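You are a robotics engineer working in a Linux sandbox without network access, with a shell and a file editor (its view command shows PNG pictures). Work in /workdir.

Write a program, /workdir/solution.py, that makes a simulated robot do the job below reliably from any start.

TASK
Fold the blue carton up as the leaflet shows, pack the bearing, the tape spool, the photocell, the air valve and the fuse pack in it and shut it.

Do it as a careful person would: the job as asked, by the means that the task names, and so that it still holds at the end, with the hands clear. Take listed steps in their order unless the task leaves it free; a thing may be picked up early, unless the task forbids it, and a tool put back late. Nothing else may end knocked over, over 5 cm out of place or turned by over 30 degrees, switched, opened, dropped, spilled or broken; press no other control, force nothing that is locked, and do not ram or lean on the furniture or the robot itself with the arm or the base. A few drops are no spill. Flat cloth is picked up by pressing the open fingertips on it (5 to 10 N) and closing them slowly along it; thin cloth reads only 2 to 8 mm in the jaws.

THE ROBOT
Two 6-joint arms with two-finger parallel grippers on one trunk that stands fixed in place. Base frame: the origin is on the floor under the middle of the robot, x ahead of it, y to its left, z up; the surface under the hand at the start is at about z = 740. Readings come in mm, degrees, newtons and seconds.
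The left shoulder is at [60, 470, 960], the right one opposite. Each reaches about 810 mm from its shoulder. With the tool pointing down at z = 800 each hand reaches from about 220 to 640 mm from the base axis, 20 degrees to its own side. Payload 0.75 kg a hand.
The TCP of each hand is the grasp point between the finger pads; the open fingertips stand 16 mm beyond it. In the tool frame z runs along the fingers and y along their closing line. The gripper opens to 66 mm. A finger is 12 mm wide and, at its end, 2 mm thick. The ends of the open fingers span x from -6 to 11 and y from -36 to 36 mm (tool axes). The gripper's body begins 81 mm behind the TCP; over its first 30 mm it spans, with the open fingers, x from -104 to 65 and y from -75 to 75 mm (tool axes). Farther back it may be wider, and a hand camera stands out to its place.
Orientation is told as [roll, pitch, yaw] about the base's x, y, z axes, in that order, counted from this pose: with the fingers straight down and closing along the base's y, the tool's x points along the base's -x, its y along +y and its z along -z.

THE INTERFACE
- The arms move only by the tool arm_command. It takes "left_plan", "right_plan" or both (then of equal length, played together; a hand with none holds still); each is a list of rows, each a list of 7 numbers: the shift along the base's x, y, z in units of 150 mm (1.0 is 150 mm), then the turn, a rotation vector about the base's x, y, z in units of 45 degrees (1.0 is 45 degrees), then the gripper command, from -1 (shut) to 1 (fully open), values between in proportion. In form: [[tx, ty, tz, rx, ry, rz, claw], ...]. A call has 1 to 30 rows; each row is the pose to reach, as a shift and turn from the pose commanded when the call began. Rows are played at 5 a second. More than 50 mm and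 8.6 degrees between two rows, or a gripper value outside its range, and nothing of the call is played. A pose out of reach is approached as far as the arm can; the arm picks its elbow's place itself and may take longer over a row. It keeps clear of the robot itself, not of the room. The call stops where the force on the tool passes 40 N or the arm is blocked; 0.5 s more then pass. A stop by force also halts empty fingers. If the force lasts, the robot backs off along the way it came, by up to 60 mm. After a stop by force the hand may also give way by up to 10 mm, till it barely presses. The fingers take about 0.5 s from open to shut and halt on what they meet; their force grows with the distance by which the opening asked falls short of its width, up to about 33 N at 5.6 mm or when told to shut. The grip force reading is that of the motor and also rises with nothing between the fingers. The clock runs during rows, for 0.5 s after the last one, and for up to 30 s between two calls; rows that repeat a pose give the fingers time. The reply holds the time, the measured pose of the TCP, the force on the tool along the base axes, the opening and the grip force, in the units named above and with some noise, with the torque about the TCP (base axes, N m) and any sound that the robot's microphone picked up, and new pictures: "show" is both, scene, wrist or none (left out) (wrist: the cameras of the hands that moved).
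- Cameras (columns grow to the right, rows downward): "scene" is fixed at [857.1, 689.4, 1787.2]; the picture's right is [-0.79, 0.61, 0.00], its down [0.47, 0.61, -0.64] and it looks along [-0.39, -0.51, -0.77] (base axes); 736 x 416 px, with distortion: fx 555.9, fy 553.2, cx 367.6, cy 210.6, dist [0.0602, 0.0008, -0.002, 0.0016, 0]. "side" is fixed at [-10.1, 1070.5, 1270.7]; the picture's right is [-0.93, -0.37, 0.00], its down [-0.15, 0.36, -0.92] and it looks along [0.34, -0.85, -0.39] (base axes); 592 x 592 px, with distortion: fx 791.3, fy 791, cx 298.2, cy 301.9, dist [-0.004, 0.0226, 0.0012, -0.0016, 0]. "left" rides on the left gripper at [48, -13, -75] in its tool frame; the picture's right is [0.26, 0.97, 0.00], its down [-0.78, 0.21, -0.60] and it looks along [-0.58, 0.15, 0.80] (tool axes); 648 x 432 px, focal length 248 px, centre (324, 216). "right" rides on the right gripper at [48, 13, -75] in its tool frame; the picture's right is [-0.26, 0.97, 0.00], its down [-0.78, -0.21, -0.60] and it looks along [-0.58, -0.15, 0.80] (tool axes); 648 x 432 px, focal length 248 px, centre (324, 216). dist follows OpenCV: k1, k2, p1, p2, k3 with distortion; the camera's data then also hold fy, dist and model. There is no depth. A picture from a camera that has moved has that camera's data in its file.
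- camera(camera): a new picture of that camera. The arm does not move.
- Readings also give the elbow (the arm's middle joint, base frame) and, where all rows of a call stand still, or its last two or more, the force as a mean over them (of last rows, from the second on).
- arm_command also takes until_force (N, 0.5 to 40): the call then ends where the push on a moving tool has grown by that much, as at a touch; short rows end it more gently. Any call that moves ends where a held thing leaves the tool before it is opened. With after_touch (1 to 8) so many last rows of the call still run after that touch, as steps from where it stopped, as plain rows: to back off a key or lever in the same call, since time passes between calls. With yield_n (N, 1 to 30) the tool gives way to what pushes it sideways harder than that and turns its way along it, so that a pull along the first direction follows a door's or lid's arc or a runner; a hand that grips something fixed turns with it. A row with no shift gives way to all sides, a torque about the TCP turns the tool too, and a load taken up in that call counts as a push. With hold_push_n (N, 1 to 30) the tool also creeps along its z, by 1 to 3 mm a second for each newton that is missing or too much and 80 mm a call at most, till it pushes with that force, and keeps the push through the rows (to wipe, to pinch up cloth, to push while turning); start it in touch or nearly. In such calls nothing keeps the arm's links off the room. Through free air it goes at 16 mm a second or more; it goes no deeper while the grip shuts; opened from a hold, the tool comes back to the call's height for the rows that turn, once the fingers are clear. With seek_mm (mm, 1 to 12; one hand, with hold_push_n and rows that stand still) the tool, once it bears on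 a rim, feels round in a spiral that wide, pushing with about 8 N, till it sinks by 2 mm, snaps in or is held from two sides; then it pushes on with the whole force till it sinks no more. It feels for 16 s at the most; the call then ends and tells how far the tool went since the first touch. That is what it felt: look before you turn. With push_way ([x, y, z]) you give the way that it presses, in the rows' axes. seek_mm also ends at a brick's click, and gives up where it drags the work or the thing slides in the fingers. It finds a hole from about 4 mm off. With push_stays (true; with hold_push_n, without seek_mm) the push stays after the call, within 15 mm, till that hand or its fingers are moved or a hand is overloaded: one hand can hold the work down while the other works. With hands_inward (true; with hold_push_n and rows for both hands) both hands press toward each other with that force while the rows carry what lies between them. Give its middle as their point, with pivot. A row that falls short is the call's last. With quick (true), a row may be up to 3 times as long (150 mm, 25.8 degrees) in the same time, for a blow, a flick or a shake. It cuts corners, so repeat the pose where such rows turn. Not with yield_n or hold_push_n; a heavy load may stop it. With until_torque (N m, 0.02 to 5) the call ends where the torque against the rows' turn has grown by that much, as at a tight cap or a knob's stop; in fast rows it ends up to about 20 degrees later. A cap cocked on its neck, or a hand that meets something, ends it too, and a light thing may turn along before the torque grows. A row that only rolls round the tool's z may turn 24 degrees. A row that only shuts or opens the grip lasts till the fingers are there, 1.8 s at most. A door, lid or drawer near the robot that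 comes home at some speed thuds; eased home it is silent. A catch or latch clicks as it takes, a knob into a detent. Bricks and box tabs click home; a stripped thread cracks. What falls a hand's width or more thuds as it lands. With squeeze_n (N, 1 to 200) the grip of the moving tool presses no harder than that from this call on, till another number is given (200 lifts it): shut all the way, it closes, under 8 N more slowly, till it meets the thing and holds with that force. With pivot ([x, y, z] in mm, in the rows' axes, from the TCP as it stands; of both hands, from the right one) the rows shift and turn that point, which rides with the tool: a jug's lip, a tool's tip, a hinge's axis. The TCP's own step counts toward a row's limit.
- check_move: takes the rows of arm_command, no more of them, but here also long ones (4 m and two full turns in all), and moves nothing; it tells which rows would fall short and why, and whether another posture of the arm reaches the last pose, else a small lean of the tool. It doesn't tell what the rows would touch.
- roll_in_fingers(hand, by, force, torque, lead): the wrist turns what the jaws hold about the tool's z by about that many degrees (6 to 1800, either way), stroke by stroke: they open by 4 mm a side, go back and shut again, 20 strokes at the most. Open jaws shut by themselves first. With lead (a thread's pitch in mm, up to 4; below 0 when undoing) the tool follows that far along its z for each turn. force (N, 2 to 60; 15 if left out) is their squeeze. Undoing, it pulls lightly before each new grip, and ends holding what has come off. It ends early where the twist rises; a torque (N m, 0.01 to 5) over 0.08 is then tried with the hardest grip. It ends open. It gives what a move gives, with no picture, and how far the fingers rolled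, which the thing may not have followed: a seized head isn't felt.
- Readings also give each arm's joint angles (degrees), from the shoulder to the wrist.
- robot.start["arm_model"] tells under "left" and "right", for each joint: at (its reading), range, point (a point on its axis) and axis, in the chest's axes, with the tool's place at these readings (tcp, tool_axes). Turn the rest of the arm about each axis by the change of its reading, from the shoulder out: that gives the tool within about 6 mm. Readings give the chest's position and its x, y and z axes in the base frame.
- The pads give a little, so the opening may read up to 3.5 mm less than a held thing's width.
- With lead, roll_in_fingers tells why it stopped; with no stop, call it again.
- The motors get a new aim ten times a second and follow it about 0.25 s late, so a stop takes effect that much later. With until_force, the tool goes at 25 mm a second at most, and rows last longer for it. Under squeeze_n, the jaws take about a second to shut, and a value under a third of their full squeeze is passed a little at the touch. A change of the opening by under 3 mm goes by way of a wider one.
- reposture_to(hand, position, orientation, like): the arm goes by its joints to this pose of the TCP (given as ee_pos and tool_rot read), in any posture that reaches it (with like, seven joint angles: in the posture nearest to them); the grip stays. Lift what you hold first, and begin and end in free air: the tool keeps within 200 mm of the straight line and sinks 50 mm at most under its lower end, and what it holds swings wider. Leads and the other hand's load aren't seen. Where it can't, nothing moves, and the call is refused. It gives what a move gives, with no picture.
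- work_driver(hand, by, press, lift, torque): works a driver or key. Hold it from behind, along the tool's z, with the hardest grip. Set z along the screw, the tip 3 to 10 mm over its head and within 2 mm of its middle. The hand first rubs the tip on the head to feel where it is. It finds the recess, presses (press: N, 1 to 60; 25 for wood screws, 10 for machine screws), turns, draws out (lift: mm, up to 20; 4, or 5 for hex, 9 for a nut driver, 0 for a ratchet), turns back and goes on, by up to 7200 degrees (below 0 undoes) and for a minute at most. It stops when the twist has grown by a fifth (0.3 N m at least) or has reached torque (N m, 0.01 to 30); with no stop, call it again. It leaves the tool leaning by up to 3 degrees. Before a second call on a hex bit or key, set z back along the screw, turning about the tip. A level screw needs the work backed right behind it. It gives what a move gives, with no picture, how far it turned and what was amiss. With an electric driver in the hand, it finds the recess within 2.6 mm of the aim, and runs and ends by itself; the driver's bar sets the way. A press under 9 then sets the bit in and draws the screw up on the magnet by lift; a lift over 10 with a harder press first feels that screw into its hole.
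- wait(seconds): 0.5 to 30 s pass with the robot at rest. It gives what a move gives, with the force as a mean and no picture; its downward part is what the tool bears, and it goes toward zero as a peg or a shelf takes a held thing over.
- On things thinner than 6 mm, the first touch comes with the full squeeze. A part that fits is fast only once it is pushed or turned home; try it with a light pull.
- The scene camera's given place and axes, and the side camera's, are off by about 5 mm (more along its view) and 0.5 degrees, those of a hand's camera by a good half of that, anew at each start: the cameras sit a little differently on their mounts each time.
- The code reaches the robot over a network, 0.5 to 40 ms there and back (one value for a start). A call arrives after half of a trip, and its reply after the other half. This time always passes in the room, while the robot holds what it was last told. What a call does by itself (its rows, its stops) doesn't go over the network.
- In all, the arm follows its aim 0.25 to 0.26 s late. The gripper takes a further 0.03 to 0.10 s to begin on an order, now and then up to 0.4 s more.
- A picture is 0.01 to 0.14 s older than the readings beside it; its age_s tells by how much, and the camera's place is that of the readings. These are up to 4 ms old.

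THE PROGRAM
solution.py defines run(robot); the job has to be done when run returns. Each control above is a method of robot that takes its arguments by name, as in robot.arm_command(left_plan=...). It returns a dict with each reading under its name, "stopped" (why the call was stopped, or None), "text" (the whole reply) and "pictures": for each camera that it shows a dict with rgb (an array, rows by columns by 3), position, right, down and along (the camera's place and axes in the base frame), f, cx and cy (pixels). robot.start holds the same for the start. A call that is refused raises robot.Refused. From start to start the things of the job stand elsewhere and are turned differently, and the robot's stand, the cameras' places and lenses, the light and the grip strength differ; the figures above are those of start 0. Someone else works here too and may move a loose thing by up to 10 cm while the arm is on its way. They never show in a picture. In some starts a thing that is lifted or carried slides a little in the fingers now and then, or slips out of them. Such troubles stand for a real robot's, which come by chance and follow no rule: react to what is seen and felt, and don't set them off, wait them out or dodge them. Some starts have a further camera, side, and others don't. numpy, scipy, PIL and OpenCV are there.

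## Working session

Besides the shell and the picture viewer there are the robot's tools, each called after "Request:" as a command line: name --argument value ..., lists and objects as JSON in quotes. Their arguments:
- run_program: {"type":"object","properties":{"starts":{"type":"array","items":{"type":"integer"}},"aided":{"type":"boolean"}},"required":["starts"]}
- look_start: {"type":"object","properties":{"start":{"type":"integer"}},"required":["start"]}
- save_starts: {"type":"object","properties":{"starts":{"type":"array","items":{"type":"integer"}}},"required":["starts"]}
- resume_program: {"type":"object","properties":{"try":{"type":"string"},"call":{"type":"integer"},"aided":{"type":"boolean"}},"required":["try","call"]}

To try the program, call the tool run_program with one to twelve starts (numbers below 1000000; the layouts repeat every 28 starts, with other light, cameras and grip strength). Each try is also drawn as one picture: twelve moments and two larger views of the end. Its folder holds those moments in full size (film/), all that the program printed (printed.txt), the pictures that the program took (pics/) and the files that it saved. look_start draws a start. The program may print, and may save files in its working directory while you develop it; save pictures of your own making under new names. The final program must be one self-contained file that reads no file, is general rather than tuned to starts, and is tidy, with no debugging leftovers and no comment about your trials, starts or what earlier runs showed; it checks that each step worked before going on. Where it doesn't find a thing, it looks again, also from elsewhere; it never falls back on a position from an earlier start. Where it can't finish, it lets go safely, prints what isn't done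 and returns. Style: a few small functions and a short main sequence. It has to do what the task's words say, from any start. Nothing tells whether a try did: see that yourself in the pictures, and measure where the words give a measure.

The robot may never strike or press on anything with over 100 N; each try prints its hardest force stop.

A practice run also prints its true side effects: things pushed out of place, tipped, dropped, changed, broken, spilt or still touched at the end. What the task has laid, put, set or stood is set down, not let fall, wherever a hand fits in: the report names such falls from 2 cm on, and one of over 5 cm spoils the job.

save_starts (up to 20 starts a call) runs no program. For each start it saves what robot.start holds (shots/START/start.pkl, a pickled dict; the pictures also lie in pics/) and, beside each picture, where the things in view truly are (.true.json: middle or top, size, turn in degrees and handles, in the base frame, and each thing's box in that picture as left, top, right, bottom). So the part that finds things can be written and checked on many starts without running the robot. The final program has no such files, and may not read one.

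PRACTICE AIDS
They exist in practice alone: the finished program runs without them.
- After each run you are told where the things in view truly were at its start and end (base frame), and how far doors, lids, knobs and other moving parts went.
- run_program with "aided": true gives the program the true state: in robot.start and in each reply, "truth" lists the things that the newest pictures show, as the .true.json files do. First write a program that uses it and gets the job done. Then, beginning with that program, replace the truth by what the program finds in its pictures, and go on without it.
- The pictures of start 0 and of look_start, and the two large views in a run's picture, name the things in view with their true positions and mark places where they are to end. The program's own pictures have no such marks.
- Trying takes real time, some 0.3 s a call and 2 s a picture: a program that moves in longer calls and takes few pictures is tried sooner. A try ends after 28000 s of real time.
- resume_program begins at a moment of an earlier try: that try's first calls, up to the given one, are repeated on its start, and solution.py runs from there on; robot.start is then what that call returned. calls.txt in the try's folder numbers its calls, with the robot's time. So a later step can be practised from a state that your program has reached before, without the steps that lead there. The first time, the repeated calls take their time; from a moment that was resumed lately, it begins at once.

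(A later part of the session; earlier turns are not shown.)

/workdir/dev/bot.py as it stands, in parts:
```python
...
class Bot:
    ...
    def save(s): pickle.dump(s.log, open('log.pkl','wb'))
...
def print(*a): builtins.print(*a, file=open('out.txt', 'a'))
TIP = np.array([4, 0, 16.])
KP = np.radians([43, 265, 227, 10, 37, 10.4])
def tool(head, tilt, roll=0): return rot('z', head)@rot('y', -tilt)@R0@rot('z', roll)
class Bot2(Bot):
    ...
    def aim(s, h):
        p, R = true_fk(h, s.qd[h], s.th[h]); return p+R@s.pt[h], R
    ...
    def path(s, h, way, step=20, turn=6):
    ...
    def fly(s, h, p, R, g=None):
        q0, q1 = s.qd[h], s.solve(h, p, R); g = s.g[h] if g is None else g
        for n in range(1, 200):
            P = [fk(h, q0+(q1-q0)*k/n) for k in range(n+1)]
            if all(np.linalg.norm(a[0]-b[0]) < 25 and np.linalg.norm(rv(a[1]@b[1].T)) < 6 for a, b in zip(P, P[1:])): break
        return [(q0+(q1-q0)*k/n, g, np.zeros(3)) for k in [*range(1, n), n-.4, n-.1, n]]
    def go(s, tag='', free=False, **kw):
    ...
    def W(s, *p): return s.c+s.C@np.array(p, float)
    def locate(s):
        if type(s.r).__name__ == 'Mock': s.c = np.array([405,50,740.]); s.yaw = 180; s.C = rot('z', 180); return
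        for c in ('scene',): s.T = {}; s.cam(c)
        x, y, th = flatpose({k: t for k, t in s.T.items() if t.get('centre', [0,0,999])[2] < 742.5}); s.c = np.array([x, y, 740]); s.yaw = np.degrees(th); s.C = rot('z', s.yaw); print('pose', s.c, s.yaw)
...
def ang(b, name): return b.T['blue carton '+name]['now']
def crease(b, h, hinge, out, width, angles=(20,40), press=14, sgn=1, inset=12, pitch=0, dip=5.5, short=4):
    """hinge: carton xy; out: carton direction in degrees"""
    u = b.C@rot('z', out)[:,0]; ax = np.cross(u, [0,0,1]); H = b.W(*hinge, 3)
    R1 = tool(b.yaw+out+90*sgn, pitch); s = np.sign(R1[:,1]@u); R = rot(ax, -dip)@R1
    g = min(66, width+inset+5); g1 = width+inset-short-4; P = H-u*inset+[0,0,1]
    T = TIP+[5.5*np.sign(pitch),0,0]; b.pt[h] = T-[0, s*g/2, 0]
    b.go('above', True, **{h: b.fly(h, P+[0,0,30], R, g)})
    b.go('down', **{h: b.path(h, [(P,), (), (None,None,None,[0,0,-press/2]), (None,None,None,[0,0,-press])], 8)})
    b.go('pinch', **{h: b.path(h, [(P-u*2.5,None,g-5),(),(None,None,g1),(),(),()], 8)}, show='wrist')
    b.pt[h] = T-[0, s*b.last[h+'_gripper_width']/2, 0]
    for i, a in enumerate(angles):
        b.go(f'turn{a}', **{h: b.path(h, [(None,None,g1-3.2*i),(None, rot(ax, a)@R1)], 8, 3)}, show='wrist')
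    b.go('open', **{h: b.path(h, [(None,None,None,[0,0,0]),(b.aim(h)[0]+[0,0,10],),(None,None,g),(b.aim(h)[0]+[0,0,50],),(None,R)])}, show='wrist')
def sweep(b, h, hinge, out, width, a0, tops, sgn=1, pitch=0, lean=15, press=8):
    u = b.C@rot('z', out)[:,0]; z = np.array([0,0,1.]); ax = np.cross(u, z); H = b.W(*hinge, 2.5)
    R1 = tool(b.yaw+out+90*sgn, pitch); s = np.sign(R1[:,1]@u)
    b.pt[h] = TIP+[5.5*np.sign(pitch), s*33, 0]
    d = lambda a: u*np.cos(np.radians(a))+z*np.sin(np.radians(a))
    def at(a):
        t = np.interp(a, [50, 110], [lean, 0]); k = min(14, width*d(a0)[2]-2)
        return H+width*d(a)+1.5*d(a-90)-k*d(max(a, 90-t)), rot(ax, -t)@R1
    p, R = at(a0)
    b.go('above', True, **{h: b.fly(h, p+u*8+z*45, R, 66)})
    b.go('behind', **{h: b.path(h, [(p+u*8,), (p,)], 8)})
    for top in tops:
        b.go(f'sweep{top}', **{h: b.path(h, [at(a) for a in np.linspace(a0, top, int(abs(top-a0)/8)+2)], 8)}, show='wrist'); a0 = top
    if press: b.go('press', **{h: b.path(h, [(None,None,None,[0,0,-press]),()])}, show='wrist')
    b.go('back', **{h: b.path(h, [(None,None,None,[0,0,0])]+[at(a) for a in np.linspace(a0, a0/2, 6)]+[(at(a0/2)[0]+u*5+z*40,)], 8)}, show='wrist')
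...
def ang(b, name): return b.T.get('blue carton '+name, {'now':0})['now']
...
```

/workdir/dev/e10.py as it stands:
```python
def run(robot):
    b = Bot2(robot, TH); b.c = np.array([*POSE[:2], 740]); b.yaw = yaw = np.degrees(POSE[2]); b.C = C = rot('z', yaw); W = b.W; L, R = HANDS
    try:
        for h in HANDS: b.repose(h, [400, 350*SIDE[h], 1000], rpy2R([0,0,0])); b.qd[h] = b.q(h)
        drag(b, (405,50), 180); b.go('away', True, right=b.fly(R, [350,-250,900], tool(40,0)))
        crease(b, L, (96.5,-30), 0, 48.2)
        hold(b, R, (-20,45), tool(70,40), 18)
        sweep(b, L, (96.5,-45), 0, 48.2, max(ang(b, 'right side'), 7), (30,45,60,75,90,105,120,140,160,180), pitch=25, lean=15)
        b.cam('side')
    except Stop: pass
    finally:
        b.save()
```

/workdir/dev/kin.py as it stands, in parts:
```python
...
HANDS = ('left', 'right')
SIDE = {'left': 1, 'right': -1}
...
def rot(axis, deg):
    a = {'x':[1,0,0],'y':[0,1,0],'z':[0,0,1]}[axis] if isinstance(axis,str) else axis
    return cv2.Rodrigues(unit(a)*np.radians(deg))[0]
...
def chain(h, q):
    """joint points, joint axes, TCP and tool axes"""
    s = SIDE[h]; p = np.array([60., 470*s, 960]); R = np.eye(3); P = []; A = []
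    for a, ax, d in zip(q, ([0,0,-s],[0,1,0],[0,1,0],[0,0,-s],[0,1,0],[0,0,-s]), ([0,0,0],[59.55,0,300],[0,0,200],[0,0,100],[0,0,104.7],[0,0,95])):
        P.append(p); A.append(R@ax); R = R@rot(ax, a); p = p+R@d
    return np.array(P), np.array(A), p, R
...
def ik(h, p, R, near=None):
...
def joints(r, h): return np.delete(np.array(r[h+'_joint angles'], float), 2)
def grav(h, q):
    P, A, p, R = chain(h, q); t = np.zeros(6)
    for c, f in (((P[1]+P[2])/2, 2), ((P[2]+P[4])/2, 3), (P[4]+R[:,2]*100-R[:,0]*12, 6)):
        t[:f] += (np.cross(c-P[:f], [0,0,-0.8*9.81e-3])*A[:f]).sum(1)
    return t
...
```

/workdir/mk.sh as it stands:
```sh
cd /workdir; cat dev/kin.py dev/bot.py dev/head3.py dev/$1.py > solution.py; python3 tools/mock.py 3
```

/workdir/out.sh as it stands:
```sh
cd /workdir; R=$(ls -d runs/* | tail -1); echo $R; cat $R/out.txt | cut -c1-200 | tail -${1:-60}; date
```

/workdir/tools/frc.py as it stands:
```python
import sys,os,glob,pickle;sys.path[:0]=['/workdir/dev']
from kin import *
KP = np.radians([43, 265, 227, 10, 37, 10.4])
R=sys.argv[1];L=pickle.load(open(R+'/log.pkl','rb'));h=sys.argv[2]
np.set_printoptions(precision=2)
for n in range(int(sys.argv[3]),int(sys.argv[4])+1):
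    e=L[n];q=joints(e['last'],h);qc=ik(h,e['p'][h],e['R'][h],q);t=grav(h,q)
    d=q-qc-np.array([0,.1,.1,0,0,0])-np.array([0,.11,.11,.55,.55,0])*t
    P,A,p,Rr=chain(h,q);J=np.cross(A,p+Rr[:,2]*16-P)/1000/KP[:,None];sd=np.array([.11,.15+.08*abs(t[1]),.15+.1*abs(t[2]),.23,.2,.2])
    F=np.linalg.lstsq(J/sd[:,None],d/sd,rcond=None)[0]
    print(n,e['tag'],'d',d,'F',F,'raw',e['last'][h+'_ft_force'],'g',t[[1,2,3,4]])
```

Request:
run_program --starts '[3]' --aided true

```text
start 3: the program ran to its end; ended at 60 s after 33 calls; force stops 0; side effects: kit box is still touched; picture: runs/022_start3/film.png
truly, at the start (base frame, mm): blue carton middle [396.0, 20.0, 741.0], turned 173.0 degrees; bearing middle [374.0, 360.0, 749.0], turned -137.0 degrees; blue carton inside top [396.0, 19.0, 743.0], turned 173.0 degrees; tape spool middle [529.0, 282.0, 749.0], turned 66.0 degrees; photocell middle [266.0, 235.0, 749.0], turned -103.0 degrees; air valve middle [468.0, -368.0, 750.0], turned -5.0 degrees; fuse pack middle [299.0, -407.0, 749.0], turned -82.0 degrees; blue carton right front ear middle [291.0, 142.0, 741.0], turned to -0.0 degrees (shut 90.0, open 0.0); blue carton front wall middle [410.0, 125.0, 741.0], turned to -0.0 degrees (shut 90.0, open 0.0); blue carton wall top middle [414.0, 152.0, 741.0], turned to -0.0 degrees (shut 90.0, open 0.0); blue carton inner wall middle [417.0, 179.0, 741.0], turned to 0.0 degrees (shut 90.0, open 0.0); blue carton right side middle [277.0, 36.0, 741.0], turned to 0.0 degrees (shut 90.0, open 0.0); blue carton right lid wing middle [260.0, -173.0, 741.0], turned to 0.0 degrees (shut 90.0, open 0.0); blue carton lid middle [370.0, -184.0, 741.0], turned to 0.0 degrees (shut 90.0, open 0.0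); blue carton back wall middle [383.0, -85.0, 741.0], turned to -0.0 degrees (shut 90.0, open 0.0); blue carton right back ear middle [263.0, -68.0, 741.0], turned to 0.0 degrees (shut 90.0, open 0.0)
truly, at the end (base frame, mm): blue carton middle [417.0, 44.0, 741.0], turned 176.0 degrees; bearing middle [374.0, 360.0, 749.0], turned -137.0 degrees; blue carton inside top [416.0, 42.0, 743.0], turned 176.0 degrees; tape spool middle [529.0, 282.0, 749.0], turned 66.0 degrees; photocell middle [266.0, 235.0, 749.0], turned -103.0 degrees; air valve middle [468.0, -368.0, 750.0], turned -5.0 degrees; fuse pack middle [299.0, -407.0, 749.0], turned -82.0 degrees; blue carton back wall middle [410.0, -62.0, 741.0], turned to 0.1 degrees (shut 90.0, open 0.0); blue carton left side middle [537.0, 36.0, 741.0], turned to 0.1 degrees (shut 90.0, open 0.0); blue carton right side middle [296.0, 51.0, 742.0], turned to 0.1 degrees (shut 90.0, open 0.0); blue carton left back ear middle [530.0, -69.0, 741.0], turned to 0.1 degrees (shut 90.0, open 0.0); blue carton right front ear middle [303.0, 159.0, 742.0], turned to 0.0 degrees (shut 90.0, open 0.0); blue carton right back ear middle [290.0, -54.0, 742.0], turned to 0.1 degrees (shut 90.0, open 0.0); blue carton front wall middle [423.0, 149.0, 742.0], turned to 0.0 degrees (shut 90.0, open 0.0); blue carton lid middle [403.0, -162.0, 742.0], turned to -0.1 degrees (shut 90.0, open 0.0); blue carton wall top middle [425.0, 177.0, 742.0], turned to -0.0 degrees (shut 90.0, open 0.0)
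truly, parts that move: blue carton right front ear turns from 90 (shut) to 0 (open) degrees: -0 at the start, -0 to -0 on the way, 0 at the end; blue carton front wall turns from 90 (shut) to 0 (open) degrees: -0 at the start, -0 to -0 on the way, 0 at the end; blue carton wall top turns from 90 (shut) to 0 (open) degrees: -0 at the start, -0 to -0 on the way, -0 at the end; blue carton inner wall turns from 90 (shut) to 0 (open) degrees: 0 at the start, 0 to 0 on the way, -0 at the end; blue carton right side turns from 90 (shut) to 0 (open) degrees: 0 at the start, 0 to 0.1 on the way, 0.1 at the end; blue carton right lid wing turns from 90 (shut) to 0 (open) degrees: 0 at the start, 0 to 0.1 on the way, 0.1 at the end; blue carton lid turns from 90 (shut) to 0 (open) degrees: 0 at the start, -0.1 to 0 on the way, -0.1 at the end; blue carton back wall turns from 90 (shut) to 0 (open) degrees: -0 at the start, -0 to 0.1 on the way, 0.1 at the end
```

```bash
cd /workdir; sh out.sh 25
```

```text
runs/022_start3
8 relax r tip [-30.9 169.5  70.4] err [-0.9 -0.  -1.8] F [-0.5 -0.4 -4.9] dq [-0.1] w 19.8 0.0  
pose [408.2  46.1 740. ] 177.3873056006913
10 away r tip [ 43.6 298.1 158.8] err [-1.1 -0.3 -1.2] F [-6.4 -5.8 -1.5] dq [0.1] w 19.8 0.1  
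11 above l tip [ 84.7 -31.   32.5] err [ 0.2 -1.  -1.5] F [-5.6  7.1 -3.1] dq [-0.2] w 65.0 0.1  
12 down l tip [ 86.2 -32.1   6. ] err [ 1.7 -2.1  2. ] F [-0.7 -4.1 24. ] dq [-0.7] w 64.3 0.0  
13 pinch l tip [ 91.7 -31.8   4.4] err [ 9.7 -1.8  0.4] F [ 2.6 -4.8 30.2] dq [0.3] w 52.6 1.3  [408, 46, 742, 177, 0]
14 turn20 l tip [ 96.1 -31.7   3.5] err [ 7.8 -1.7  0.1] F [11.6 -9.8 26. ] dq [1.5] w 49.8 0.1  
15 turn40 l tip [ 93.1 -31.    2.2] err [ 4.8 -1.  -1.2] F [13.  -6.6 26.5] dq [2.4] w 45.4 0.1  [409, 45, 742, 177, 0]
16 open l tip [ 90.2 -27.9  53.2] err [ 1.9  2.1 -0.2] F [-4.4  7.9 -3.3] dq [0.] w 65.0 0.1  [416, 43, 741, 176, 0]
17 above r tip [-20.9  45.5  69.8] err [-0.9  0.5 -0.2] F [5.  5.2 2.1] dq [-0.1] w 0.0 26.1  
18 hold r tip [-20.4  44.7   6.7] err [-0.4 -0.3  1.7] F [ 0.1 -1.2 21. ] dq [0.1] w 0.0 25.7  
19 above l tip [151.8 -43.3  48.9] err [0.2 1.7 0.7] F [-3.6  6.5 -3.4] dq [0.1] w 65.0 0.1  
20 behind l tip [145.4 -46.9   2.2] err [ 1.9 -1.9 -0.9] F [ 3.4 -2.3  3.4] dq [0.1] w 65.0 0.0  
21 sweep30 l tip [138.4 -46.4  19.4] err [ 0.4 -1.4 -2.2] F [-1.   1.2 -3.8] dq [-0.1] w 65.0 0.1  [416, 44, 741, 176, 0]
22 sweep45 l tip [130.6 -46.9  19.3] err [ 2.6 -1.9 -2.7] F [ 0.1  0.8 -3.5] dq [0.1] w 65.0 0.0  
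23 sweep60 l tip [122.3 -46.8  27.5] err [ 3.4 -1.8 -2.3] F [ 3.6 -4.1  1.1] dq [0.3] w 65.0 0.1  
24 sweep75 l tip [110.6 -46.4  34. ] err [ 2.3 -1.4 -0.8] F [ 4.1 -4.3  2.9] dq [0.2] w 65.0 0.0  
25 sweep90 l tip [ 99.2 -47.7  36. ] err [ 1.2 -2.7 -0.7] F [ 5.  -4.3  2.2] dq [0.] w 65.0 0.1  
26 sweep105 l tip [ 90.1 -47.9  34.3] err [ 1.  -2.9 -1.6] F [ 4.5 -4.6  2.1] dq [0.] w 65.0 0.0  
27 sweep120 l tip [ 82.7 -46.5  32. ] err [ 2.  -1.5 -0.8] F [ 6.7 -4.1  2.6] dq [0.2] w 65.0 0.1  
28 sweep140 l tip [ 72.7 -46.1  24.1] err [ 1.4 -1.1 -1.6] F [ 6.5 -4.5  2. ] dq [0.2] w 65.0 0.1  
29 sweep160 l tip [ 66.3 -46.8  14.6] err [ 1.5 -1.8 -1. ] F [ 3.8 -3.   3.4] dq [0.1] w 65.0 0.1  
30 sweep180 l tip [ 63.7 -46.2   4. ] err [ 1.4 -1.2  0. ] F [ 6.4 -6.2  6.1] dq [0.2] w 65.2 0.3  
31 press l tip [ 63.4 -45.8   3.5] err [ 1.1 -0.8 -0.5] F [ 7.4 -4.6 16.8] dq [0.6] w 65.5 1.8  
32 back l tip [104.  -46.1  90.7] err [ 1.  -1.1 -2. ] F [-1.2 -0.4 -5.3] dq [-0.2] w 65.0 0.0  [417, 44, 741, 176, 0]
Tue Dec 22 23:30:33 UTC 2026
```

```bash
cd /workdir; cat > tools/jfit.py <<'EOF'
import sys,os,glob,pickle;sys.path[:0]=['/workdir/dev']
from kin import *
np.set_printoptions(precision=2)
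D={h:[] for h in HANDS}
for R in sorted(glob.glob('runs/*'))[-10:]:
    L=pickle.load(open(R+'/log.pkl','rb'))
    for h in HANDS:
        qp=None
        for e in L[3:]:
            r=e['r']
            if h+'_ft_force' not in r or r['stopped']: continue
            q=joints(r,h);qc=ik(h,e['p'][h],e['R'][h],q)
            if qp is not None and abs(qc-qp).max()>1e-3:
                P,A,p,Rr=chain(h,q);t=np.cross(A,p-P)@r[h+'_ft_force']/1000+A@r[h+'_moment']
                D[h].append(np.r_[q-qc,t,grav(h,q),q-q0,p[2]])
            qp=qc;q0=q
for h in HANDS:
    X=np.array(D[h]);print(h,len(X))
    for j in range(6):
        A=np.c_[np.ones(len(X)),X[:,6+j],X[:,12+j]];c=np.linalg.lstsq(A,X[:,j],rcond=1e-6)[0];res=X[:,j]-A@c
        fr=X[X[:,24]>775];up=fr[fr[:,18+j]>.5,6+j];dn=fr[fr[:,18+j]<-.5,6+j]
        print(j,'c',c,'KP',round(57.3/c[1],1),'res',round(res.std(),3),'tau sd',round(X[:,6+j].std(),2),'free tau +',np.percentile(up,[10,50,90]),'-',np.percentile(dn,[10,50,90]))
EOF
python3 tools/jfit.py; python3 - <<'EOF'
import pickle
L=pickle.load(open('/workdir/runs/022_start3/log.pkl','rb'));print(L[13]['r']['text']);print([k for k in L[13]['r']])
EOF
python3 -c "
import os
for b in ('egl','osmesa'):
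    import subprocess
    print(b,subprocess.run(['python3','-c','import mujoco;m=mujoco.MjModel.from_xml_string(\"<mujoco/>\");mujoco.Renderer(m);print(1)'],env=dict(os.environ,MUJOCO_GL=b),capture_output=True).stderr[-150:])
"
```

```text
left 161
0 c [-0.05  0.75  0.  ] KP 76.8 res 0.301 tau sd 1.17 free tau + [-0.6   0.03  0.44] - [-0.57 -0.03  0.88]
1 c [ 1.12  0.24 -0.04] KP 237.0 res 0.52 tau sd 4.6 free tau + [-1.06  0.    0.87] - [0.22 1.43 2.51]
2 c [0.27 0.18 0.06] KP 310.7 res 0.204 tau sd 2.68 free tau + [-2.58 -2.11 -0.83] - [0.73 1.86 3.  ]
3 c [-0.03  0.67 -0.16] KP 85.6 res 0.391 tau sd 0.53 free tau + [-0.07  0.11  0.28] - [-0.81 -0.17  0.06]
4 c [-0.07  0.21  0.45] KP 277.3 res 0.357 tau sd 1.54 free tau + [-1.09  0.01  1.55] - [-1.65 -0.68  1.08]
5 c [ 0.03  5.14 -2.64] KP 11.1 res 0.527 tau sd 0.12 free tau + [-0.02  0.03  0.06] - [-0.06 -0.01  0.05]
right 63
0 c [-0.01  0.64  0.  ] KP 89.1 res 0.253 tau sd 0.89 free tau + [-0.37  0.17  0.64] - [-0.52  0.02  0.82]
1 c [0.53 0.23 0.05] KP 245.0 res 0.552 tau sd 5.36 free tau + [-0.42  0.52  2.31] - [-0.02  0.61  2.05]
2 c [-0.51  0.19  0.33] KP 304.3 res 0.178 tau sd 3.62 free tau + [-2.66 -2.26  1.05] - [1.03 1.86 3.6 ]
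3 c [0.02 0.95 1.08] KP 60.2 res 0.31 tau sd 0.47 free tau + [-0.13  0.07  0.1 ] - [-0.14 -0.05  0.11]
4 c [ 0.17  0.13 -1.42] KP 452.9 res 0.312 tau sd 1.83 free tau + [-1.8  -0.02  1.62] - [-1.53 -1.42  1.22]
5 c [-0.06  2.91  9.27] KP 19.7 res 0.383 tau sd 0.09 free tau + [-0.04  0.04  0.06] - [-0.07 -0.04  0.07]
clock: 24.4
left_ee_pos: [284.0, 80.8, 757.7]
left_tool_rot: [2.2, -0.6, -90.4]
left_ft_force: [-2.4, 4.9, 30.2]
left_mean force: [-2.82, 5.58, 29.15]
left_moment: [0.38, 0.98, -0.26]
left_gripper_width: 52.6
left_gripper_force: 1.3
left_joint angles: [60.8, 36.7, 0.0, 97.1, -2.3, 44.6, -28.0]
left_elbow: [171.1, 271.9, 1164.9]
right_ee_pos: [358.2, -247.3, 915.4]
right_tool_rot: [0.2, 3.1, 42.2]
right_ft_force: [4.7, 4.0, -1.6]
right_mean force: [4.71, 3.76, -1.71]
right_moment: [0.15, -0.06, -0.06]
right_gripper_width: 19.8
right_gripper_force: 0.0
right_joint angles: [36.8, 10.4, 0.0, 105.3, -0.1, 67.6, -5.4]
right_elbow: [150.0, -403.0, 1244.0]
left joints allow a turn about the tool's z of: [140.0, -200.0]
chest position: [-0.2, 0.0, 959.9]
chest axes: [[1.0, 0.0, 0.0004], [0.0, 1.0, -0.0001], [-0.0004, 0.0001, 1.0]]
['stopped', 'text', 'clock', 'left_ee_pos', 'left_tool_rot', 'left_ft_force', 'left_mean force', 'left_moment', 'left_gripper_width', 'left_gripper_force', 'left_joint angles', 'left_elbow', 'right_ee_pos', 'right_tool_rot', 'right_ft_force', 'right_mean force', 'right_moment', 'right_gripper_width', 'right_gripper_force', 'right_joint angles', 'right_elbow', "left joints allow a turn about the tool's z of", 'chest position', 'chest axes', 'truth', 'pictures']
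egl b"ATFORM.EGL.eglQueryString\n                         ^^^^^^^^^^^^^^^^^^^^^^^^^^^^^^\nAttributeError: 'NoneType' object has no attribute 'eglQueryString'\n"
osmesa b"cker( _p, _p.GL.glGetError )\n                                        ^^^^^^^^^^^^^^^^\nAttributeError: 'NoneType' object has no attribute 'glGetError'\n"
```

```bash
cd /workdir; cat > tools/jdump.py <<'EOF'
import sys,os,glob,pickle;sys.path[:0]=['/workdir/dev']
from kin import *
np.set_printoptions(precision=2,formatter={'float':lambda x:'%5.2f'%x})
L=pickle.load(open(sys.argv[1]+'/log.pkl','rb'));h=sys.argv[2];q0=0
for n,e in enumerate(L):
    r=e['r']
    if h+'_ft_force' not in r: continue
    q=joints(r,h);qc=ik(h,e['p'][h],e['R'][h],q)
    P,A,p,Rr=chain(h,q);t=np.cross(A,p-P)@r[h+'_ft_force']/1000+A@r[h+'_moment']
    if int(sys.argv[3])<=n<=int(sys.argv[4]): print('%2d %-8s'%(n,e['tag'][:8]),'mv',np.clip(q-q0,-9,9).round(1).tolist(),'e',q-qc,'tau',t,'q5',q[4])
    q0=q
EOF
python3 tools/jdump.py runs/021_start3 left 44 61; python3 tools/jdump.py runs/019_start3 left 11 16;python3 tools/jdump.py runs/021_start3 right 50 61
```

```text
44 away     mv [0.0, -0.1, -0.1, -0.1, 0.1, 0.0] e [ 0.16  1.98  0.73 -0.11  0.01 -0.06] tau [ 0.34  2.65  1.39  0.06  0.24  0.05] q5 29.7
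45 above    mv [7.6, -4.4, 9.0, -9.0, 9.0, -9.0] e [-0.19  1.82 -0.04  0.28 -0.21  0.00] tau [ 0.58  0.51 -2.18  0.21 -1.68  0.03] q5 47.0
46 down     mv [-0.4, 3.7, 0.4, 0.9, -3.9, -0.1] e [-0.62 -1.41 -0.58 -0.55  0.23 -0.54] tau [-0.92 -9.55 -5.07 -0.26  0.04 -0.19] q5 43.1
47 pinch    mv [0.1, 0.2, -0.4, 0.0, 0.5, 0.7] e [-0.11 -1.38  0.07 -0.60  0.01  0.33] tau [-0.33 -10.24 -3.93 -0.64  0.65 -0.00] q5 43.6
48 turn20   mv [-7.9, 7.4, -9.0, 9.0, 9.0, -9.0] e [ 1.23 -1.38  0.26  0.14  0.31  2.84] tau [ 1.52 -8.37 -0.82  0.77  2.72  0.33] q5 66.3
49 turn40   mv [-5.0, 9.0, -9.0, 8.2, 9.0, -7.9] e [ 2.03 -1.76  0.59  1.32  0.46  0.25] tau [ 2.60 -9.67 -1.27  1.91  4.04  0.04] q5 87.8
50 open     mv [9.0, -9.0, 9.0, -9.0, -9.0, 9.0] e [-0.11  1.83 -0.37  0.29  0.50 -0.30] tau [-0.10  0.37 -2.47  0.01 -1.65  0.04] q5 49.9
51 above    mv [0.0, -0.1, 0.2, 0.0, -0.2, 0.0] e [-0.11  1.73 -0.17  0.29  0.30 -0.30] tau [ 0.37  0.71 -1.57  0.22 -1.19  0.07] q5 49.7
52 hold     mv [0.0, 0.0, 0.0, 0.0, 0.0, 0.0] e [-0.11  1.73 -0.17  0.29  0.30 -0.30] tau [-0.11  0.55 -1.57  0.00 -1.15  0.04] q5 49.7
53 above    mv [3.2, -6.5, 9.0, -9.0, -9.0, 9.0] e [-0.07  1.67  0.12 -0.14  0.15  0.27] tau [ 0.10  0.16 -2.39 -0.12 -1.28 -0.01] q5 30.6
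54 behind   mv [-0.9, 7.0, -0.7, -2.9, -5.7, 2.7] e [ 0.17  0.43  0.51  0.11  0.01 -0.05] tau [-0.02  0.33  2.06  0.03  0.91 -0.08] q5 24.9
55 sweep60  mv [-1.9, -1.4, -3.7, 9.0, 6.4, -9.0] e [ 2.20  0.72  0.92 -0.11  0.74  0.64] tau [ 2.02  2.20  5.68  0.60  2.58 -0.05] q5 31.3
56 sweep120 mv [-9.0, 6.8, -9.0, 9.0, 9.0, -9.0] e [ 1.92  0.60  1.65  0.37  0.91 -0.48] tau [ 2.72  3.08  7.22  0.31  3.89 -0.04] q5 45.7
57 sweep140 mv [-0.3, 1.8, -1.9, -0.1, 0.1, -0.6] e [ 2.49  0.63  1.46  0.11  1.11 -0.10] tau [ 2.69  1.23  5.18  0.40  3.39 -0.06] q5 45.8
58 sweep160 mv [-0.5, 1.9, -1.3, 0.2, -0.3, -0.8] e [ 2.62  0.69  1.44  0.10  1.75 -0.07] tau [ 2.74  1.92  7.10  0.29  4.49 -0.08] q5 45.5
59 sweep180 mv [-1.2, 2.5, -4.1, 0.3, 1.6, -2.1] e [ 3.09 -0.17  1.29  0.24  1.93 -0.48] tau [ 4.14 -3.39  6.80  0.44  5.80 -0.08] q5 47.1
60 press    mv [0.2, 0.1, -0.2, -1.1, 0.0, 0.7] e [ 3.29 -0.90  0.61  0.91  2.02  0.51] tau [ 4.75 -7.86  2.95  1.15  4.73  0.16] q5 47.1
61 back     mv [4.0, -9.0, 9.0, -6.2, -2.9, 9.0] e [-0.09  1.68  0.81  0.05 -0.04  0.22] tau [-0.28  2.07  1.13 -0.07 -0.03  0.05] q5 44.2
11 down     mv [0.9, 8.1, -1.0, 9.0, -5.4, -9.0] e [-0.41  0.20  0.72  0.10  0.41 -0.45] tau [-0.01 -0.07  1.83 -0.32  0.79 -0.02] q5 26.2
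12 in       mv [0.4, 0.2, -0.3, -0.1, -0.1, 0.5] e [-0.42  0.22  0.82  0.79  0.35 -1.01] tau [ 0.44  0.01  1.92 -0.19  0.98  0.04] q5 26.1
13 in       mv [0.2, 0.0, -0.2, -0.2, -0.2, 1.4] e [-1.70  0.33  0.89 -1.55 -0.12  0.28] tau [-2.21  0.60  2.96 -0.96  0.07 -0.12] q5 25.9
14 F4 arc6  mv [-0.1, -0.6, 0.0, -0.6, 0.7, 0.7] e [-1.85  1.79  0.92 -0.51 -0.49 -0.88] tau [-2.55  2.79  2.89 -1.02 -0.74 -0.09] q5 26.6
15 F4 arc10 mv [-0.1, -0.6, 0.0, -0.9, 0.4, 1.3] e [-2.01  1.81  0.97 -0.32 -0.48 -0.84] tau [-2.28  2.62  2.66 -0.90 -0.63 -0.05] q5 27.0
16 F4 arc13 mv [0.1, -0.5, -0.1, -0.6, 0.4, 1.0] e [-1.98  1.74  0.95 -0.10 -0.37 -0.79] tau [-2.55  2.63  2.32 -0.81 -0.84  0.03] q5 27.4
50 open     mv [0.1, 0.0, 0.0, 0.0, 0.0, 0.0] e [ 0.04  0.98  0.37  0.04 -0.10  0.23] tau [-0.32  0.42 -0.73 -0.07 -0.74  0.05] q5 67.2
51 above    mv [4.2, 9.0, -9.0, 9.0, -9.0, -9.0] e [-0.11  0.51  0.70 -0.46  0.31  0.50] tau [ 0.61 -0.39  1.79 -0.15  1.19 -0.06] q5 23.7
52 hold     mv [-0.1, 7.7, -0.3, 9.0, -5.4, -9.0] e [-0.03 -1.48 -0.67  0.74 -0.47 -0.33] tau [ 0.29 -10.25 -5.56  0.56 -0.98 -0.02] q5 18.3
53 above    mv [0.0, 0.0, 0.0, 0.0, 0.1, -0.1] e [-0.03 -1.48 -0.67  0.74 -0.37 -0.43] tau [ 0.31 -10.04 -4.94  0.44 -0.78 -0.08] q5 18.4
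54 behind   mv [0.0, 0.0, -0.1, 0.0, 0.0, 0.0] e [-0.03 -1.48 -0.77  0.74 -0.37 -0.43] tau [ 0.42 -10.92 -5.67  0.51 -0.93 -0.08] q5 18.4
55 sweep60  mv [-0.1, 0.0, 0.0, 0.1, 0.0, 0.0] e [-0.13 -1.48 -0.77  0.84 -0.37 -0.43] tau [-0.12 -11.32 -5.76  0.51 -0.98 -0.05] q5 18.4
56 sweep120 mv [-2.0, 0.0, 0.0, 0.0, 0.0, -0.2] e [-2.13 -1.48 -0.77  0.84 -0.37 -0.63] tau [-2.64 -10.14 -5.46  0.41 -1.42  0.06] q5 18.4
57 sweep140 mv [-0.4, 0.1, 0.0, -0.1, -0.1, 0.0] e [-2.53 -1.38 -0.77  0.74 -0.47 -0.63] tau [-3.17 -10.05 -5.32  0.30 -1.53  0.02] q5 18.3
58 sweep160 mv [-0.5, 0.0, 0.0, 0.0, -0.1, -0.2] e [-3.03 -1.38 -0.77  0.74 -0.57 -0.83] tau [-4.20 -9.62 -5.26  0.20 -1.82  0.01] q5 18.2
59 sweep180 mv [-1.2, 0.0, 0.0, -0.1, -0.2, -0.2] e [-4.23 -1.38 -0.77  0.64 -0.77 -1.03] tau [-5.24 -9.75 -5.49  0.08 -2.17 -0.04] q5 18.0
60 press    mv [-0.1, 0.0, 0.0, 0.0, 0.0, 0.0] e [-4.33 -1.38 -0.77  0.64 -0.77 -1.03] tau [-5.74 -9.97 -5.57  0.07 -2.28 -0.03] q5 18.0
61 back     mv [0.4, 0.0, -0.1, 0.0, 0.0, 0.0] e [-3.93 -1.38 -0.87  0.64 -0.77 -1.03] tau [-3.99 -10.39 -5.77  0.17 -2.06 -0.07] q5 18.0
```

```bash
cd /workdir; cat > tools/jfit.py <<'EOF'
import sys,os,glob,pickle;sys.path[:0]=['/workdir/dev']
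from kin import *
np.set_printoptions(precision=3)
D=[]
for R in sorted(glob.glob('runs/*'))[3:]:
    if not os.path.exists(R+'/log.pkl'): continue
    L=pickle.load(open(R+'/log.pkl','rb'))
    if len(L)<3 or not isinstance(L[1],dict) or L[1].get('tag')!='repose': continue
    for h in HANDS:
        q0=None
        for e in L[2:]:
            r=e['r']
            if h+'_ft_force' not in r: continue
            if r['stopped'] or 'out of reach' in r['text']: break
            q=joints(r,h);qc=ik(h,e['p'][h],e['R'][h],q)
            if q0 is not None:
                P,A,p,Rr=chain(h,q);t=np.cross(A,p-P)@r[h+'_ft_force']/1000+A@r[h+'_moment']
                D.append(np.r_[q-qc,t,grav(h,q),q-q0,p[2],q[4],SIDE[h]])
            q0=q
X=np.array(D);np.save('tmp/jd.npy',X)
for j in range(6):
  for s in (1,-1):
    Y=X[(abs(X[:,18+j])>.35)&(X[:,26]==s)];sg=np.sign(Y[:,18+j])
    A=np.c_[np.ones(len(Y)),Y[:,6+j],Y[:,12+j],sg];c=np.linalg.lstsq(A,Y[:,j],rcond=1e-6)[0];res=Y[:,j]-A@c
    fr=Y[:,24]>790
    c2=np.linalg.lstsq(A[fr][:,[0,2,3]],Y[fr,j],rcond=1e-6)[0];c3=np.linalg.lstsq(A[fr][:,[0,2,3]],Y[fr,6+j],rcond=1e-6)[0]
    e=Y[:,j]-A[:,[0,2,3]]@c2;t=Y[:,6+j]-A[:,[0,2,3]]@c3;big=abs(t)>3*t[fr].std()
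    print(j,s,len(Y),'KP',round(57.3/c[1],1),'res',round(res.std(),3),'| free e',c2,round(e[fr].std(),2),'tau',c3,round(t[fr].std(),2),'big',big.sum(),round(57.3*(t[big]@t[big])/(e[big]@t[big]+1e-9),1))
EOF
python3 tools/jfit.py
```

```text
0 1 201 KP 88.8 res 0.284 | free e [-0.032  0.    -0.198] 0.3 tau [-0.067  0.     0.005] 0.51 big 19 78.7
0 -1 106 KP 82.4 res 0.328 | free e [-0.052  0.    -0.098] 0.13 tau [-0.041  0.     0.024] 0.44 big 10 71.2
1 1 221 KP 296.0 res 0.292 | free e [ 0.143  0.124 -0.637] 0.25 tau [-0.438  0.134 -0.511] 0.67 big 43 285.1
1 -1 112 KP 266.9 res 0.402 | free e [-0.881  0.309 -0.669] 0.48 tau [-1.678  0.34  -0.467] 0.73 big 22 261.3
2 1 214 KP 361.0 res 0.214 | free e [ 0.047  0.14  -0.402] 0.21 tau [-0.555  0.211 -1.705] 0.72 big 34 315.2
2 -1 114 KP 285.4 res 0.215 | free e [ 0.194  0.07  -0.43 ] 0.26 tau [ 1.374 -0.495 -1.511] 0.84 big 14 259.5
3 1 220 KP 83.4 res 0.314 | free e [ 0.007  0.472 -0.083] 0.26 tau [-0.006  0.267  0.078] 0.23 big 24 75.3
3 -1 120 KP 84.4 res 0.286 | free e [ 0.078  0.229 -0.153] 0.19 tau [ 0.038  0.302 -0.056] 0.25 big 10 79.0
4 1 241 KP 341.3 res 0.296 | free e [-0.058  0.363 -0.145] 0.2 tau [-0.057  0.807  0.242] 1.05 big 9 182.2
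4 -1 114 KP 454.4 res 0.323 | free e [ 0.048  0.28  -0.157] 0.17 tau [-0.006 -0.133 -0.101] 1.04 big 5 217.0
5 1 238 KP 11.1 res 0.426 | free e [-0.06  -1.395 -0.092] 0.3 tau [ 0.008 -0.046  0.008] 0.03 big 25 9.8
5 -1 122 KP 20.1 res 0.361 | free e [-0.143  1.957 -0.211] 0.25 tau [ 0.003 -0.111 -0.004] 0.03 big 10 12.6
```

```bash
cd /workdir; sed -i 's/KP = np.radians(\[43, 265, 227, 10, 37, 10.4\])/KP = np.radians([75, 275, 290, 76, 160, 10.4])/' dev/bot.py tools/frc.py; sed -i 's/dip=5.5,/dip=3.6,/' dev/bot.py; python3 tools/frc.py runs/021_start3 left 53 58;python3 tools/frc.py runs/021_start3 right 19 23; python3 tools/frc.py runs/019_start3 left 7 34 | cut -d'F' -f1,2,3 | sed 's/ d \[[^]]*\]//; s/ g .*//'
python3 - <<'EOF'
s=open('/workdir/dev/e10.py').read()
s=s.replace("        crease(b, L, (96.5,-30), 0, 48.2)\n","""        for dip in (3.6, 3, 4.2):
            crease(b, L, (96.5,-30), 0, 48.2, dip=dip)
            if ang(b, 'right side') > 6: break
            b.locate()
        b.c[:2] = b.T['blue carton']['centre'][:2] if type(robot).__name__ != 'Mock' else b.c[:2]
""")
open('/workdir/dev/e10.py','w').write(s)
EOF
sh mk.sh e10
```

```text
53 above d [-0.07  0.89 -0.29 -0.16 -0.    0.27] F [ 1.69 -2.43 -5.52] raw [3.9, -7.2, -2.8] g [6.23 2.83 0.04 0.28]
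54 behind d [ 0.17 -0.39  0.13  0.09 -0.14 -0.05] F [-0.15 -0.74  0.91] raw [-2.9, 5.4, 1.6] g [6.51 2.54 0.04 0.27]
55 sweep60 d [ 2.2  -0.11  0.51 -0.11  0.6   0.64] F [-10.79   5.75   8.57] raw [-11.3, 10.2, 0.5] g [6.61 2.75 0.01 0.26]
56 sweep120 d [ 1.92 -0.3   1.24  0.44  0.85 -0.48] F [-10.77   6.16   2.78] raw [-15.5, 12.1, 0.6] g [ 7.26  2.89 -0.14  0.12]
57 sweep140 d [ 2.49 -0.28  1.04  0.18  1.05 -0.1 ] F [-13.23   7.03   2.22] raw [-13.0, 8.9, 3.9] g [ 7.39  2.89 -0.14  0.12]
58 sweep160 d [ 2.62 -0.24  1.02  0.18  1.69 -0.07] F [-18.38  13.42   9.86] raw [-16.3, 13.2, 5.0] g [ 7.49  2.86 -0.14  0.12]
19 behind d [ 0.18 -0.57  0.36 -0.2   0.01  0.31] F [-1.3  -0.63  5.04] raw [-3.4, -6.0, 2.2] g [6.03 2.29 0.08 0.09]
20 sweep60 d [ 0.89 -0.44  0.56  0.27  0.47 -0.31] F [-7.42 -4.02  7.83] raw [-8.2, -6.0, 1.7] g [6.14 2.47 0.06 0.09]
21 sweep120 d [ 0.88 -0.51  1.25 -0.15  0.35 -0.79] F [-6.24 -2.71 -2.06] raw [-12.3, -10.8, 2.5] g [ 6.79  2.6  -0.05  0.  ]
22 sweep160 d [ 1.18 -0.66  1.14 -0.    0.51 -0.8 ] F [-7.97 -3.05  1.66] raw [-13.8, -9.7, 5.4] g [ 7.    2.61 -0.05  0.  ]
23 sweep180 d [ 1.15 -0.91  1.38  0.04  0.54 -0.74] F [-8.58 -3.58  1.8 ] raw [-15.8, -12.4, 9.0] g [ 7.2   2.63 -0.05 -0.  ]
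7 in F [-1.63  7.38  3.29] raw [-0.5, 5.7, 3.6]
8 F2 arc6 F [ 1.58  3.31 -5.94] raw [0.9, 2.9, -5.6]
9 F2 arc10 F [ 1.55 -2.34 -8.4 ] raw [-0.2, 0.0, -4.7]
10 rel F [  5.18  -8.17 -11.51] raw [4.2, -4.4, -4.5]
11 down F [-3.96  7.41 13.91] raw [-3.2, 4.6, 3.1]
12 in F [-1.89  4.63 16.6 ] raw [-4.2, 3.8, 2.9]
13 in F [-2.28 12.35 -2.87] raw [-0.7, 10.6, 2.6]
14 F4 arc6 F [  5.23   2.9  -12.82] raw [1.9, 8.1, -5.0]
15 F4 arc10 F [  5.81   2.94 -10.92] raw [1.6, 7.2, -4.9]
16 F4 arc13 F [ 5.45  3.17 -7.03] raw [2.6, 6.6, -5.4]
17 F4 arc16 F [ 6.6   1.48 -7.34] raw [1.4, 7.6, -4.6]
18 F4 arc20 F [ 5.83  2.68 -4.27] raw [1.8, 6.4, -3.5]
19 F4 arc25 F [ 6.74  0.88 -5.14] raw [0.4, 6.3, -1.8]
20 F4 arc30 F [  5.82   1.38 -10.03] raw [0.0, 7.4, -2.3]
21 F4 arc36 F [ 4.83  2.4  -5.91] raw [-0.1, 6.7, -1.6]
22 F4 arc42 F [ 3.8   2.2  -6.89] raw [1.0, 7.2, -1.6]
23 F4 arc50 F [ 4.46  1.61 -1.57] raw [0.3, 5.9, 0.2]
24 F4 arc60 F [-0.14  6.23  9.18] raw [-0.9, 4.6, 1.0]
25 rel F [ 2.62 -4.34 -4.77] raw [4.6, -5.2, -3.2]
26 re F [1.07 1.44 8.23] raw [-4.3, 4.8, 1.2]
27 rel F [ 2.99 -5.38 -6.5 ] raw [3.4, -4.3, -4.2]
28 re F [ 2.   -1.09  1.84] raw [-4.1, 5.6, 1.3]
29 rel F [ 1.37 -2.75 -3.36] raw [4.1, -4.5, -4.1]
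30 re F [-1.91  4.32  1.77] raw [-4.0, 5.7, 2.7]
31 rel F [ 0.16 -0.12  2.44] raw [4.6, -4.7, -4.2]
32 re F [-1.21  3.69  3.69] raw [-2.8, 5.8, 2.9]
33 rel F [-0.56  0.9  -1.98] raw [5.1, -5.5, -3.8]
34 re F [-2.53  5.88  0.32] raw [-3.4, 5.0, 3.0]
ok 44 calls 80.49999999999997 s
```

Request:
run_program --starts '[3]' --aided true

```text
start 3: the program ran to its end; ended at 86 s after 48 calls; force stops 0; side effects: kit box is still touched; picture: runs/023_start3/film.png
truly, at the start (base frame, mm): blue carton middle [396.0, 20.0, 741.0], turned 173.0 degrees; bearing middle [374.0, 360.0, 749.0], turned -137.0 degrees; blue carton inside top [396.0, 19.0, 743.0], turned 173.0 degrees; tape spool middle [529.0, 282.0, 749.0], turned 66.0 degrees; photocell middle [266.0, 235.0, 749.0], turned -103.0 degrees; air valve middle [468.0, -368.0, 750.0], turned -5.0 degrees; fuse pack middle [299.0, -407.0, 749.0], turned -82.0 degrees; blue carton right front ear middle [291.0, 142.0, 741.0], turned to -0.0 degrees (shut 90.0, open 0.0); blue carton front wall middle [410.0, 125.0, 741.0], turned to -0.0 degrees (shut 90.0, open 0.0); blue carton wall top middle [414.0, 152.0, 741.0], turned to -0.0 degrees (shut 90.0, open 0.0); blue carton inner wall middle [417.0, 179.0, 741.0], turned to 0.0 degrees (shut 90.0, open 0.0); blue carton right side middle [277.0, 36.0, 741.0], turned to 0.0 degrees (shut 90.0, open 0.0); blue carton right lid wing middle [260.0, -173.0, 741.0], turned to 0.0 degrees (shut 90.0, open 0.0); blue carton lid middle [370.0, -184.0, 741.0], turned to 0.0 degrees (shut 90.0, open 0.0); blue carton back wall middle [383.0, -85.0, 741.0], turned to -0.0 degrees (shut 90.0, open 0.0); blue carton right back ear middle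 [263.0, -68.0, 741.0], turned to 0.0 degrees (shut 90.0, open 0.0)
truly, at the end (base frame, mm): blue carton middle [417.0, 44.0, 741.0], turned 177.0 degrees; bearing middle [374.0, 360.0, 749.0], turned -137.0 degrees; blue carton inside top [417.0, 42.0, 743.0], turned 177.0 degrees; tape spool middle [529.0, 282.0, 749.0], turned 66.0 degrees; photocell middle [266.0, 235.0, 749.0], turned -103.0 degrees; air valve middle [468.0, -368.0, 750.0], turned -5.0 degrees; fuse pack middle [299.0, -407.0, 749.0], turned -82.0 degrees; blue carton back wall middle [412.0, -62.0, 741.0], turned to 0.1 degrees (shut 90.0, open 0.0); blue carton left side middle [538.0, 39.0, 742.0], turned to 0.1 degrees (shut 90.0, open 0.0); blue carton left back ear middle [533.0, -66.0, 742.0], turned to 0.1 degrees (shut 90.0, open 0.0); blue carton right side middle [296.0, 49.0, 743.0], turned to 3.5 degrees (shut 90.0, open 0.0); blue carton right front ear middle [301.0, 157.0, 743.0], turned to 0.0 degrees (shut 90.0, open 0.0); blue carton front wall middle [422.0, 150.0, 742.0], turned to 0.0 degrees (shut 90.0, open 0.0); blue carton right back ear middle [292.0, -56.0, 743.0], turned to 0.3 degrees (shut 90.0, open 0.0); blue carton lid middle [408.0, -162.0, 742.0], turned to -0.1 degrees (shut 90.0, open 0.0); blue carton wall top middle [423.0, 177.0, 742.0], turned to -0.0 degrees (shut 90.0, open 0.0)
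truly, parts that move: blue carton right front ear turns from 90 (shut) to 0 (open) degrees: -0 at the start, -0 to -0 on the way, 0 at the end; blue carton front wall turns from 90 (shut) to 0 (open) degrees: -0 at the start, -0 to 0.1 on the way, 0 at the end; blue carton wall top turns from 90 (shut) to 0 (open) degrees: -0 at the start, -0 to -0 on the way, -0 at the end; blue carton inner wall turns from 90 (shut) to 0 (open) degrees: 0 at the start, 0 to 0 on the way, -0 at the end; blue carton right side turns from 90 (shut) to 0 (open) degrees: 0 at the start, 0 to 3.5 on the way, 3.5 at the end; blue carton right lid wing turns from 90 (shut) to 0 (open) degrees: 0 at the start, 0 to 0.1 on the way, 0.1 at the end; blue carton lid turns from 90 (shut) to 0 (open) degrees: 0 at the start, -0.3 to 0 on the way, -0.1 at the end; blue carton back wall turns from 90 (shut) to 0 (open) degrees: -0 at the start, -0 to 0.3 on the way, 0.1 at the end
```

```bash
cd /workdir; sh out.sh 50 | tail -n +17
```

```text
13 pinch l tip [ 88.9 -28.8   4.3] err [6.9 1.2 0.3] F [ 5.3 -3.7 23.5] dq [0.8] w 54.1 5.0  [407, 46, 741, 178, 0]
14 turn20 l tip [ 93.  -28.8   4. ] err [5.4 1.2 0.3] F [ 5.5 -5.2 18.5] dq [0.8] w 51.4 0.1  
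15 turn40 l tip [ 92.2 -29.    2.9] err [ 4.7  1.  -0.8] F [ 5.6 -4.  15.3] dq [0.5] w 47.5 0.0  [406, 46, 741, 178, 0]
16 open l tip [ 89.5 -28.7  53.7] err [2.  1.3 0. ] F [-4.7  7.8 -3.5] dq [-0.1] w 65.2 0.0  [410, 45, 741, 177, 0]
pose [410.2  45.2 740. ] 177.45406790470724
18 above l tip [ 85.8 -29.6  34.3] err [1.3 0.4 0.3] F [0.  1.3 2.9] dq [0.1] w 65.2 0.0  
19 down l tip [ 85.9 -29.6   4.2] err [1.4 0.4 0.2] F [-0.9  1.8 20.2] dq [-0.] w 65.0 0.2  
20 pinch l tip [ 86.1 -29.4   4.1] err [4.1 0.6 0.1] F [ 6.2 -7.1 21. ] dq [0.6] w 54.4 6.9  [408, 45, 741, 178, 0]
21 turn20 l tip [ 89.6 -29.5   3.9] err [2.2 0.5 0.2] F [ 4.2 -5.6 18.5] dq [0.4] w 51.3 0.0  rs=3.4
22 turn40 l tip [ 89.6 -29.9   2.6] err [ 2.2  0.1 -1.1] F [ 4.7 -3.4 14.6] dq [0.4] w 47.7 0.0  [407, 46, 741, 178, 0]
23 open l tip [ 89.5 -28.4  54.6] err [2.1 1.6 0.9] F [-5.   7.3 -3.1] dq [-0.] w 65.2 0.0  [410, 45, 742, 178, 0]
pose [409.6  45.  740. ] 177.62677815708722
25 above l tip [ 83.8 -30.5  35.2] err [-0.7 -0.5  1.2] F [-0.6  0.6  3.5] dq [-0.3] w 65.2 0.2  
26 down l tip [ 83.9 -30.1   6.2] err [-0.6 -0.1  2.2] F [-1.3  0.3 22.4] dq [-0.3] w 65.0 0.0  
27 pinch l tip [ 89.5 -29.1   4.8] err [7.5 0.9 0.8] F [  8.7 -10.3  25.6] dq [0.8] w 52.6 2.5  
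28 turn20 l tip [ 94.8 -29.    3.9] err [6.5 1.  0.4] F [ 8.3 -7.2 20.8] dq [0.7] w 50.2 0.0  [410, 45, 741, 178, 0]
29 turn40 l tip [ 93.7 -29.1   3.2] err [ 5.4  0.9 -0.4] F [ 7.8 -6.5 16.9] dq [0.6] w 46.9 0.1  
30 open l tip [ 88.8 -29.9  53.4] err [ 0.5  0.1 -0.2] F [-4.8  8.  -2.9] dq [-0.3] w 64.8 0.2  [415, 42, 741, 178, 0]
pose [415.2  42.2 740. ] 177.50238816684515
32 above r tip [-20.6  45.4  71.2] err [-0.6  0.4  1.2] F [4.9 4.7 3.1] dq [-0.2] w 0.0 26.0  
33 hold r tip [-21.1  44.2   6.5] err [-1.1 -0.8  1.5] F [ 4.6  5.8 24.8] dq [0.] w 0.0 26.0  
34 above l tip [151.2 -44.6  48.5] err [-0.3  0.4  0.3] F [-4.1  5.6 -5. ] dq [0.1] w 64.8 0.0  
35 behind l tip [143.9 -45.9   2.3] err [ 0.4 -0.9 -0.9] F [ 3.  -3.   3.9] dq [0.3] w 64.8 0.1  
36 sweep30 l tip [138.1 -45.1  20.6] err [ 0.1 -0.1 -1. ] F [ 0.6  1.2 -4.6] dq [-0.] w 64.8 0.0  [417, 44, 741, 177, 0]
37 sweep45 l tip [129.5 -44.2  21. ] err [ 1.5  0.8 -1. ] F [ 0.4  1.3 -5. ] dq [0.4] w 64.8 0.1  
38 sweep60 l tip [120.  -45.2  29.8] err [ 1.1 -0.2  0. ] F [ 5.  -3.8  2.7] dq [0.1] w 64.8 0.1  
39 sweep75 l tip [108.4 -45.4  34.2] err [ 0.2 -0.4 -0.6] F [ 3.5 -4.5  1.9] dq [0.2] w 64.8 0.0  
40 sweep90 l tip [ 98.4 -45.3  36.3] err [ 0.4 -0.3 -0.4] F [ 4.9 -3.4  2.9] dq [0.2] w 64.8 0.1  
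41 sweep105 l tip [ 89.8 -46.   36.2] err [ 0.7 -1.   0.3] F [ 4.8 -4.6  2.4] dq [0.] w 64.8 0.0  
42 sweep120 l tip [ 82.  -44.9  32.8] err [ 1.3  0.1 -0.1] F [ 5.4 -4.2  2.5] dq [0.2] w 64.8 0.0  
43 sweep140 l tip [ 72.6 -44.3  25.4] err [ 1.4  0.7 -0.2] F [ 5.9 -3.9  1.9] dq [0.2] w 64.8 0.1  
44 sweep160 l tip [ 64.6 -44.6  15.4] err [-0.3  0.4 -0.2] F [ 5.2 -4.8  2.8] dq [0.1] w 64.8 0.0  
45 sweep180 l tip [ 62.4 -44.5   5.3] err [0.1 0.5 1.3] F [ 3.6 -2.5  3.1] dq [0.2] w 64.8 0.0  
46 press l tip [ 62.5 -44.7   3.8] err [ 0.2  0.3 -0.2] F [ 4.7 -4.3 11.2] dq [0.2] w 64.8 0.1  
47 back l tip [103.5 -44.3  91. ] err [ 0.5  0.7 -1.7] F [-1.4  0.6 -5. ] dq [-0.1] w 64.8 0.1  
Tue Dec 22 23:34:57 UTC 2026
```

```bash
cd /workdir; python3 - <<'EOF'
s=open('dev/bot.py').read()
a=s.index('def crease');e=s.index('def sweep')
s=s[:a]+'''def crease(b, h, hinge, out, width, angles=(10,20,30,40), press=24, sgn=1, inset=10, pitch=0, dip=2, sq=16):
    """hinge: carton xy; out: carton direction in degrees"""
    u = b.C@rot('z', out)[:,0]; ax = np.cross(u, [0,0,1]); H = b.W(*hinge, 3)
    R1 = tool(b.yaw+out+90*sgn, pitch); s = np.sign(R1[:,1]@u); R = rot(ax, -dip)@R1
    g = min(66, width+inset+3.5); g1 = width-1; P = H-u*inset+[0,0,1]
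    T = TIP+[5.5*np.sign(pitch),0,0]; b.pt[h] = T-[0, s*g/2, 0]
    b.go('above', True, **{h: b.fly(h, P+[0,0,30], R, g)})
    b.go('down', **{h: b.path(h, [(P,), (), (None,None,None,[0,0,-press/2]), (None,None,None,[0,0,-press])], 8)})
    b.go('pinch', **{h: b.path(h, [(P-u*1.7,None,g1),(),(),(),()], 8)}, show='wrist', squeeze_n=sq)
    b.pt[h] = T-[0, s*b.last[h+'_gripper_width']/2, 0]
    for i, a in enumerate(angles):
        b.go(f'turn{a}', **{h: b.path(h, [(None, rot(ax, a)@R1)], 8, 3)}, show='wrist')
        if b.last[h+'_gripper_force'] < 3: break
    b.go('open', **{h: b.path(h, [(None,None,66),(),(None,None,None,[0,0,0]),(b.aim(h)[0]+[0,0,50],),(None,R)])}, show='wrist', squeeze_n=200)
'''+s[e:]
open('dev/bot.py','w').write(s)
EOF
sed -i 's/(3.6, 3, 4.2)/(2, 1.5, 2.4)/' dev/e10.py; sh mk.sh e10
```

```text
ok 41 calls 68.19999999999999 s
```

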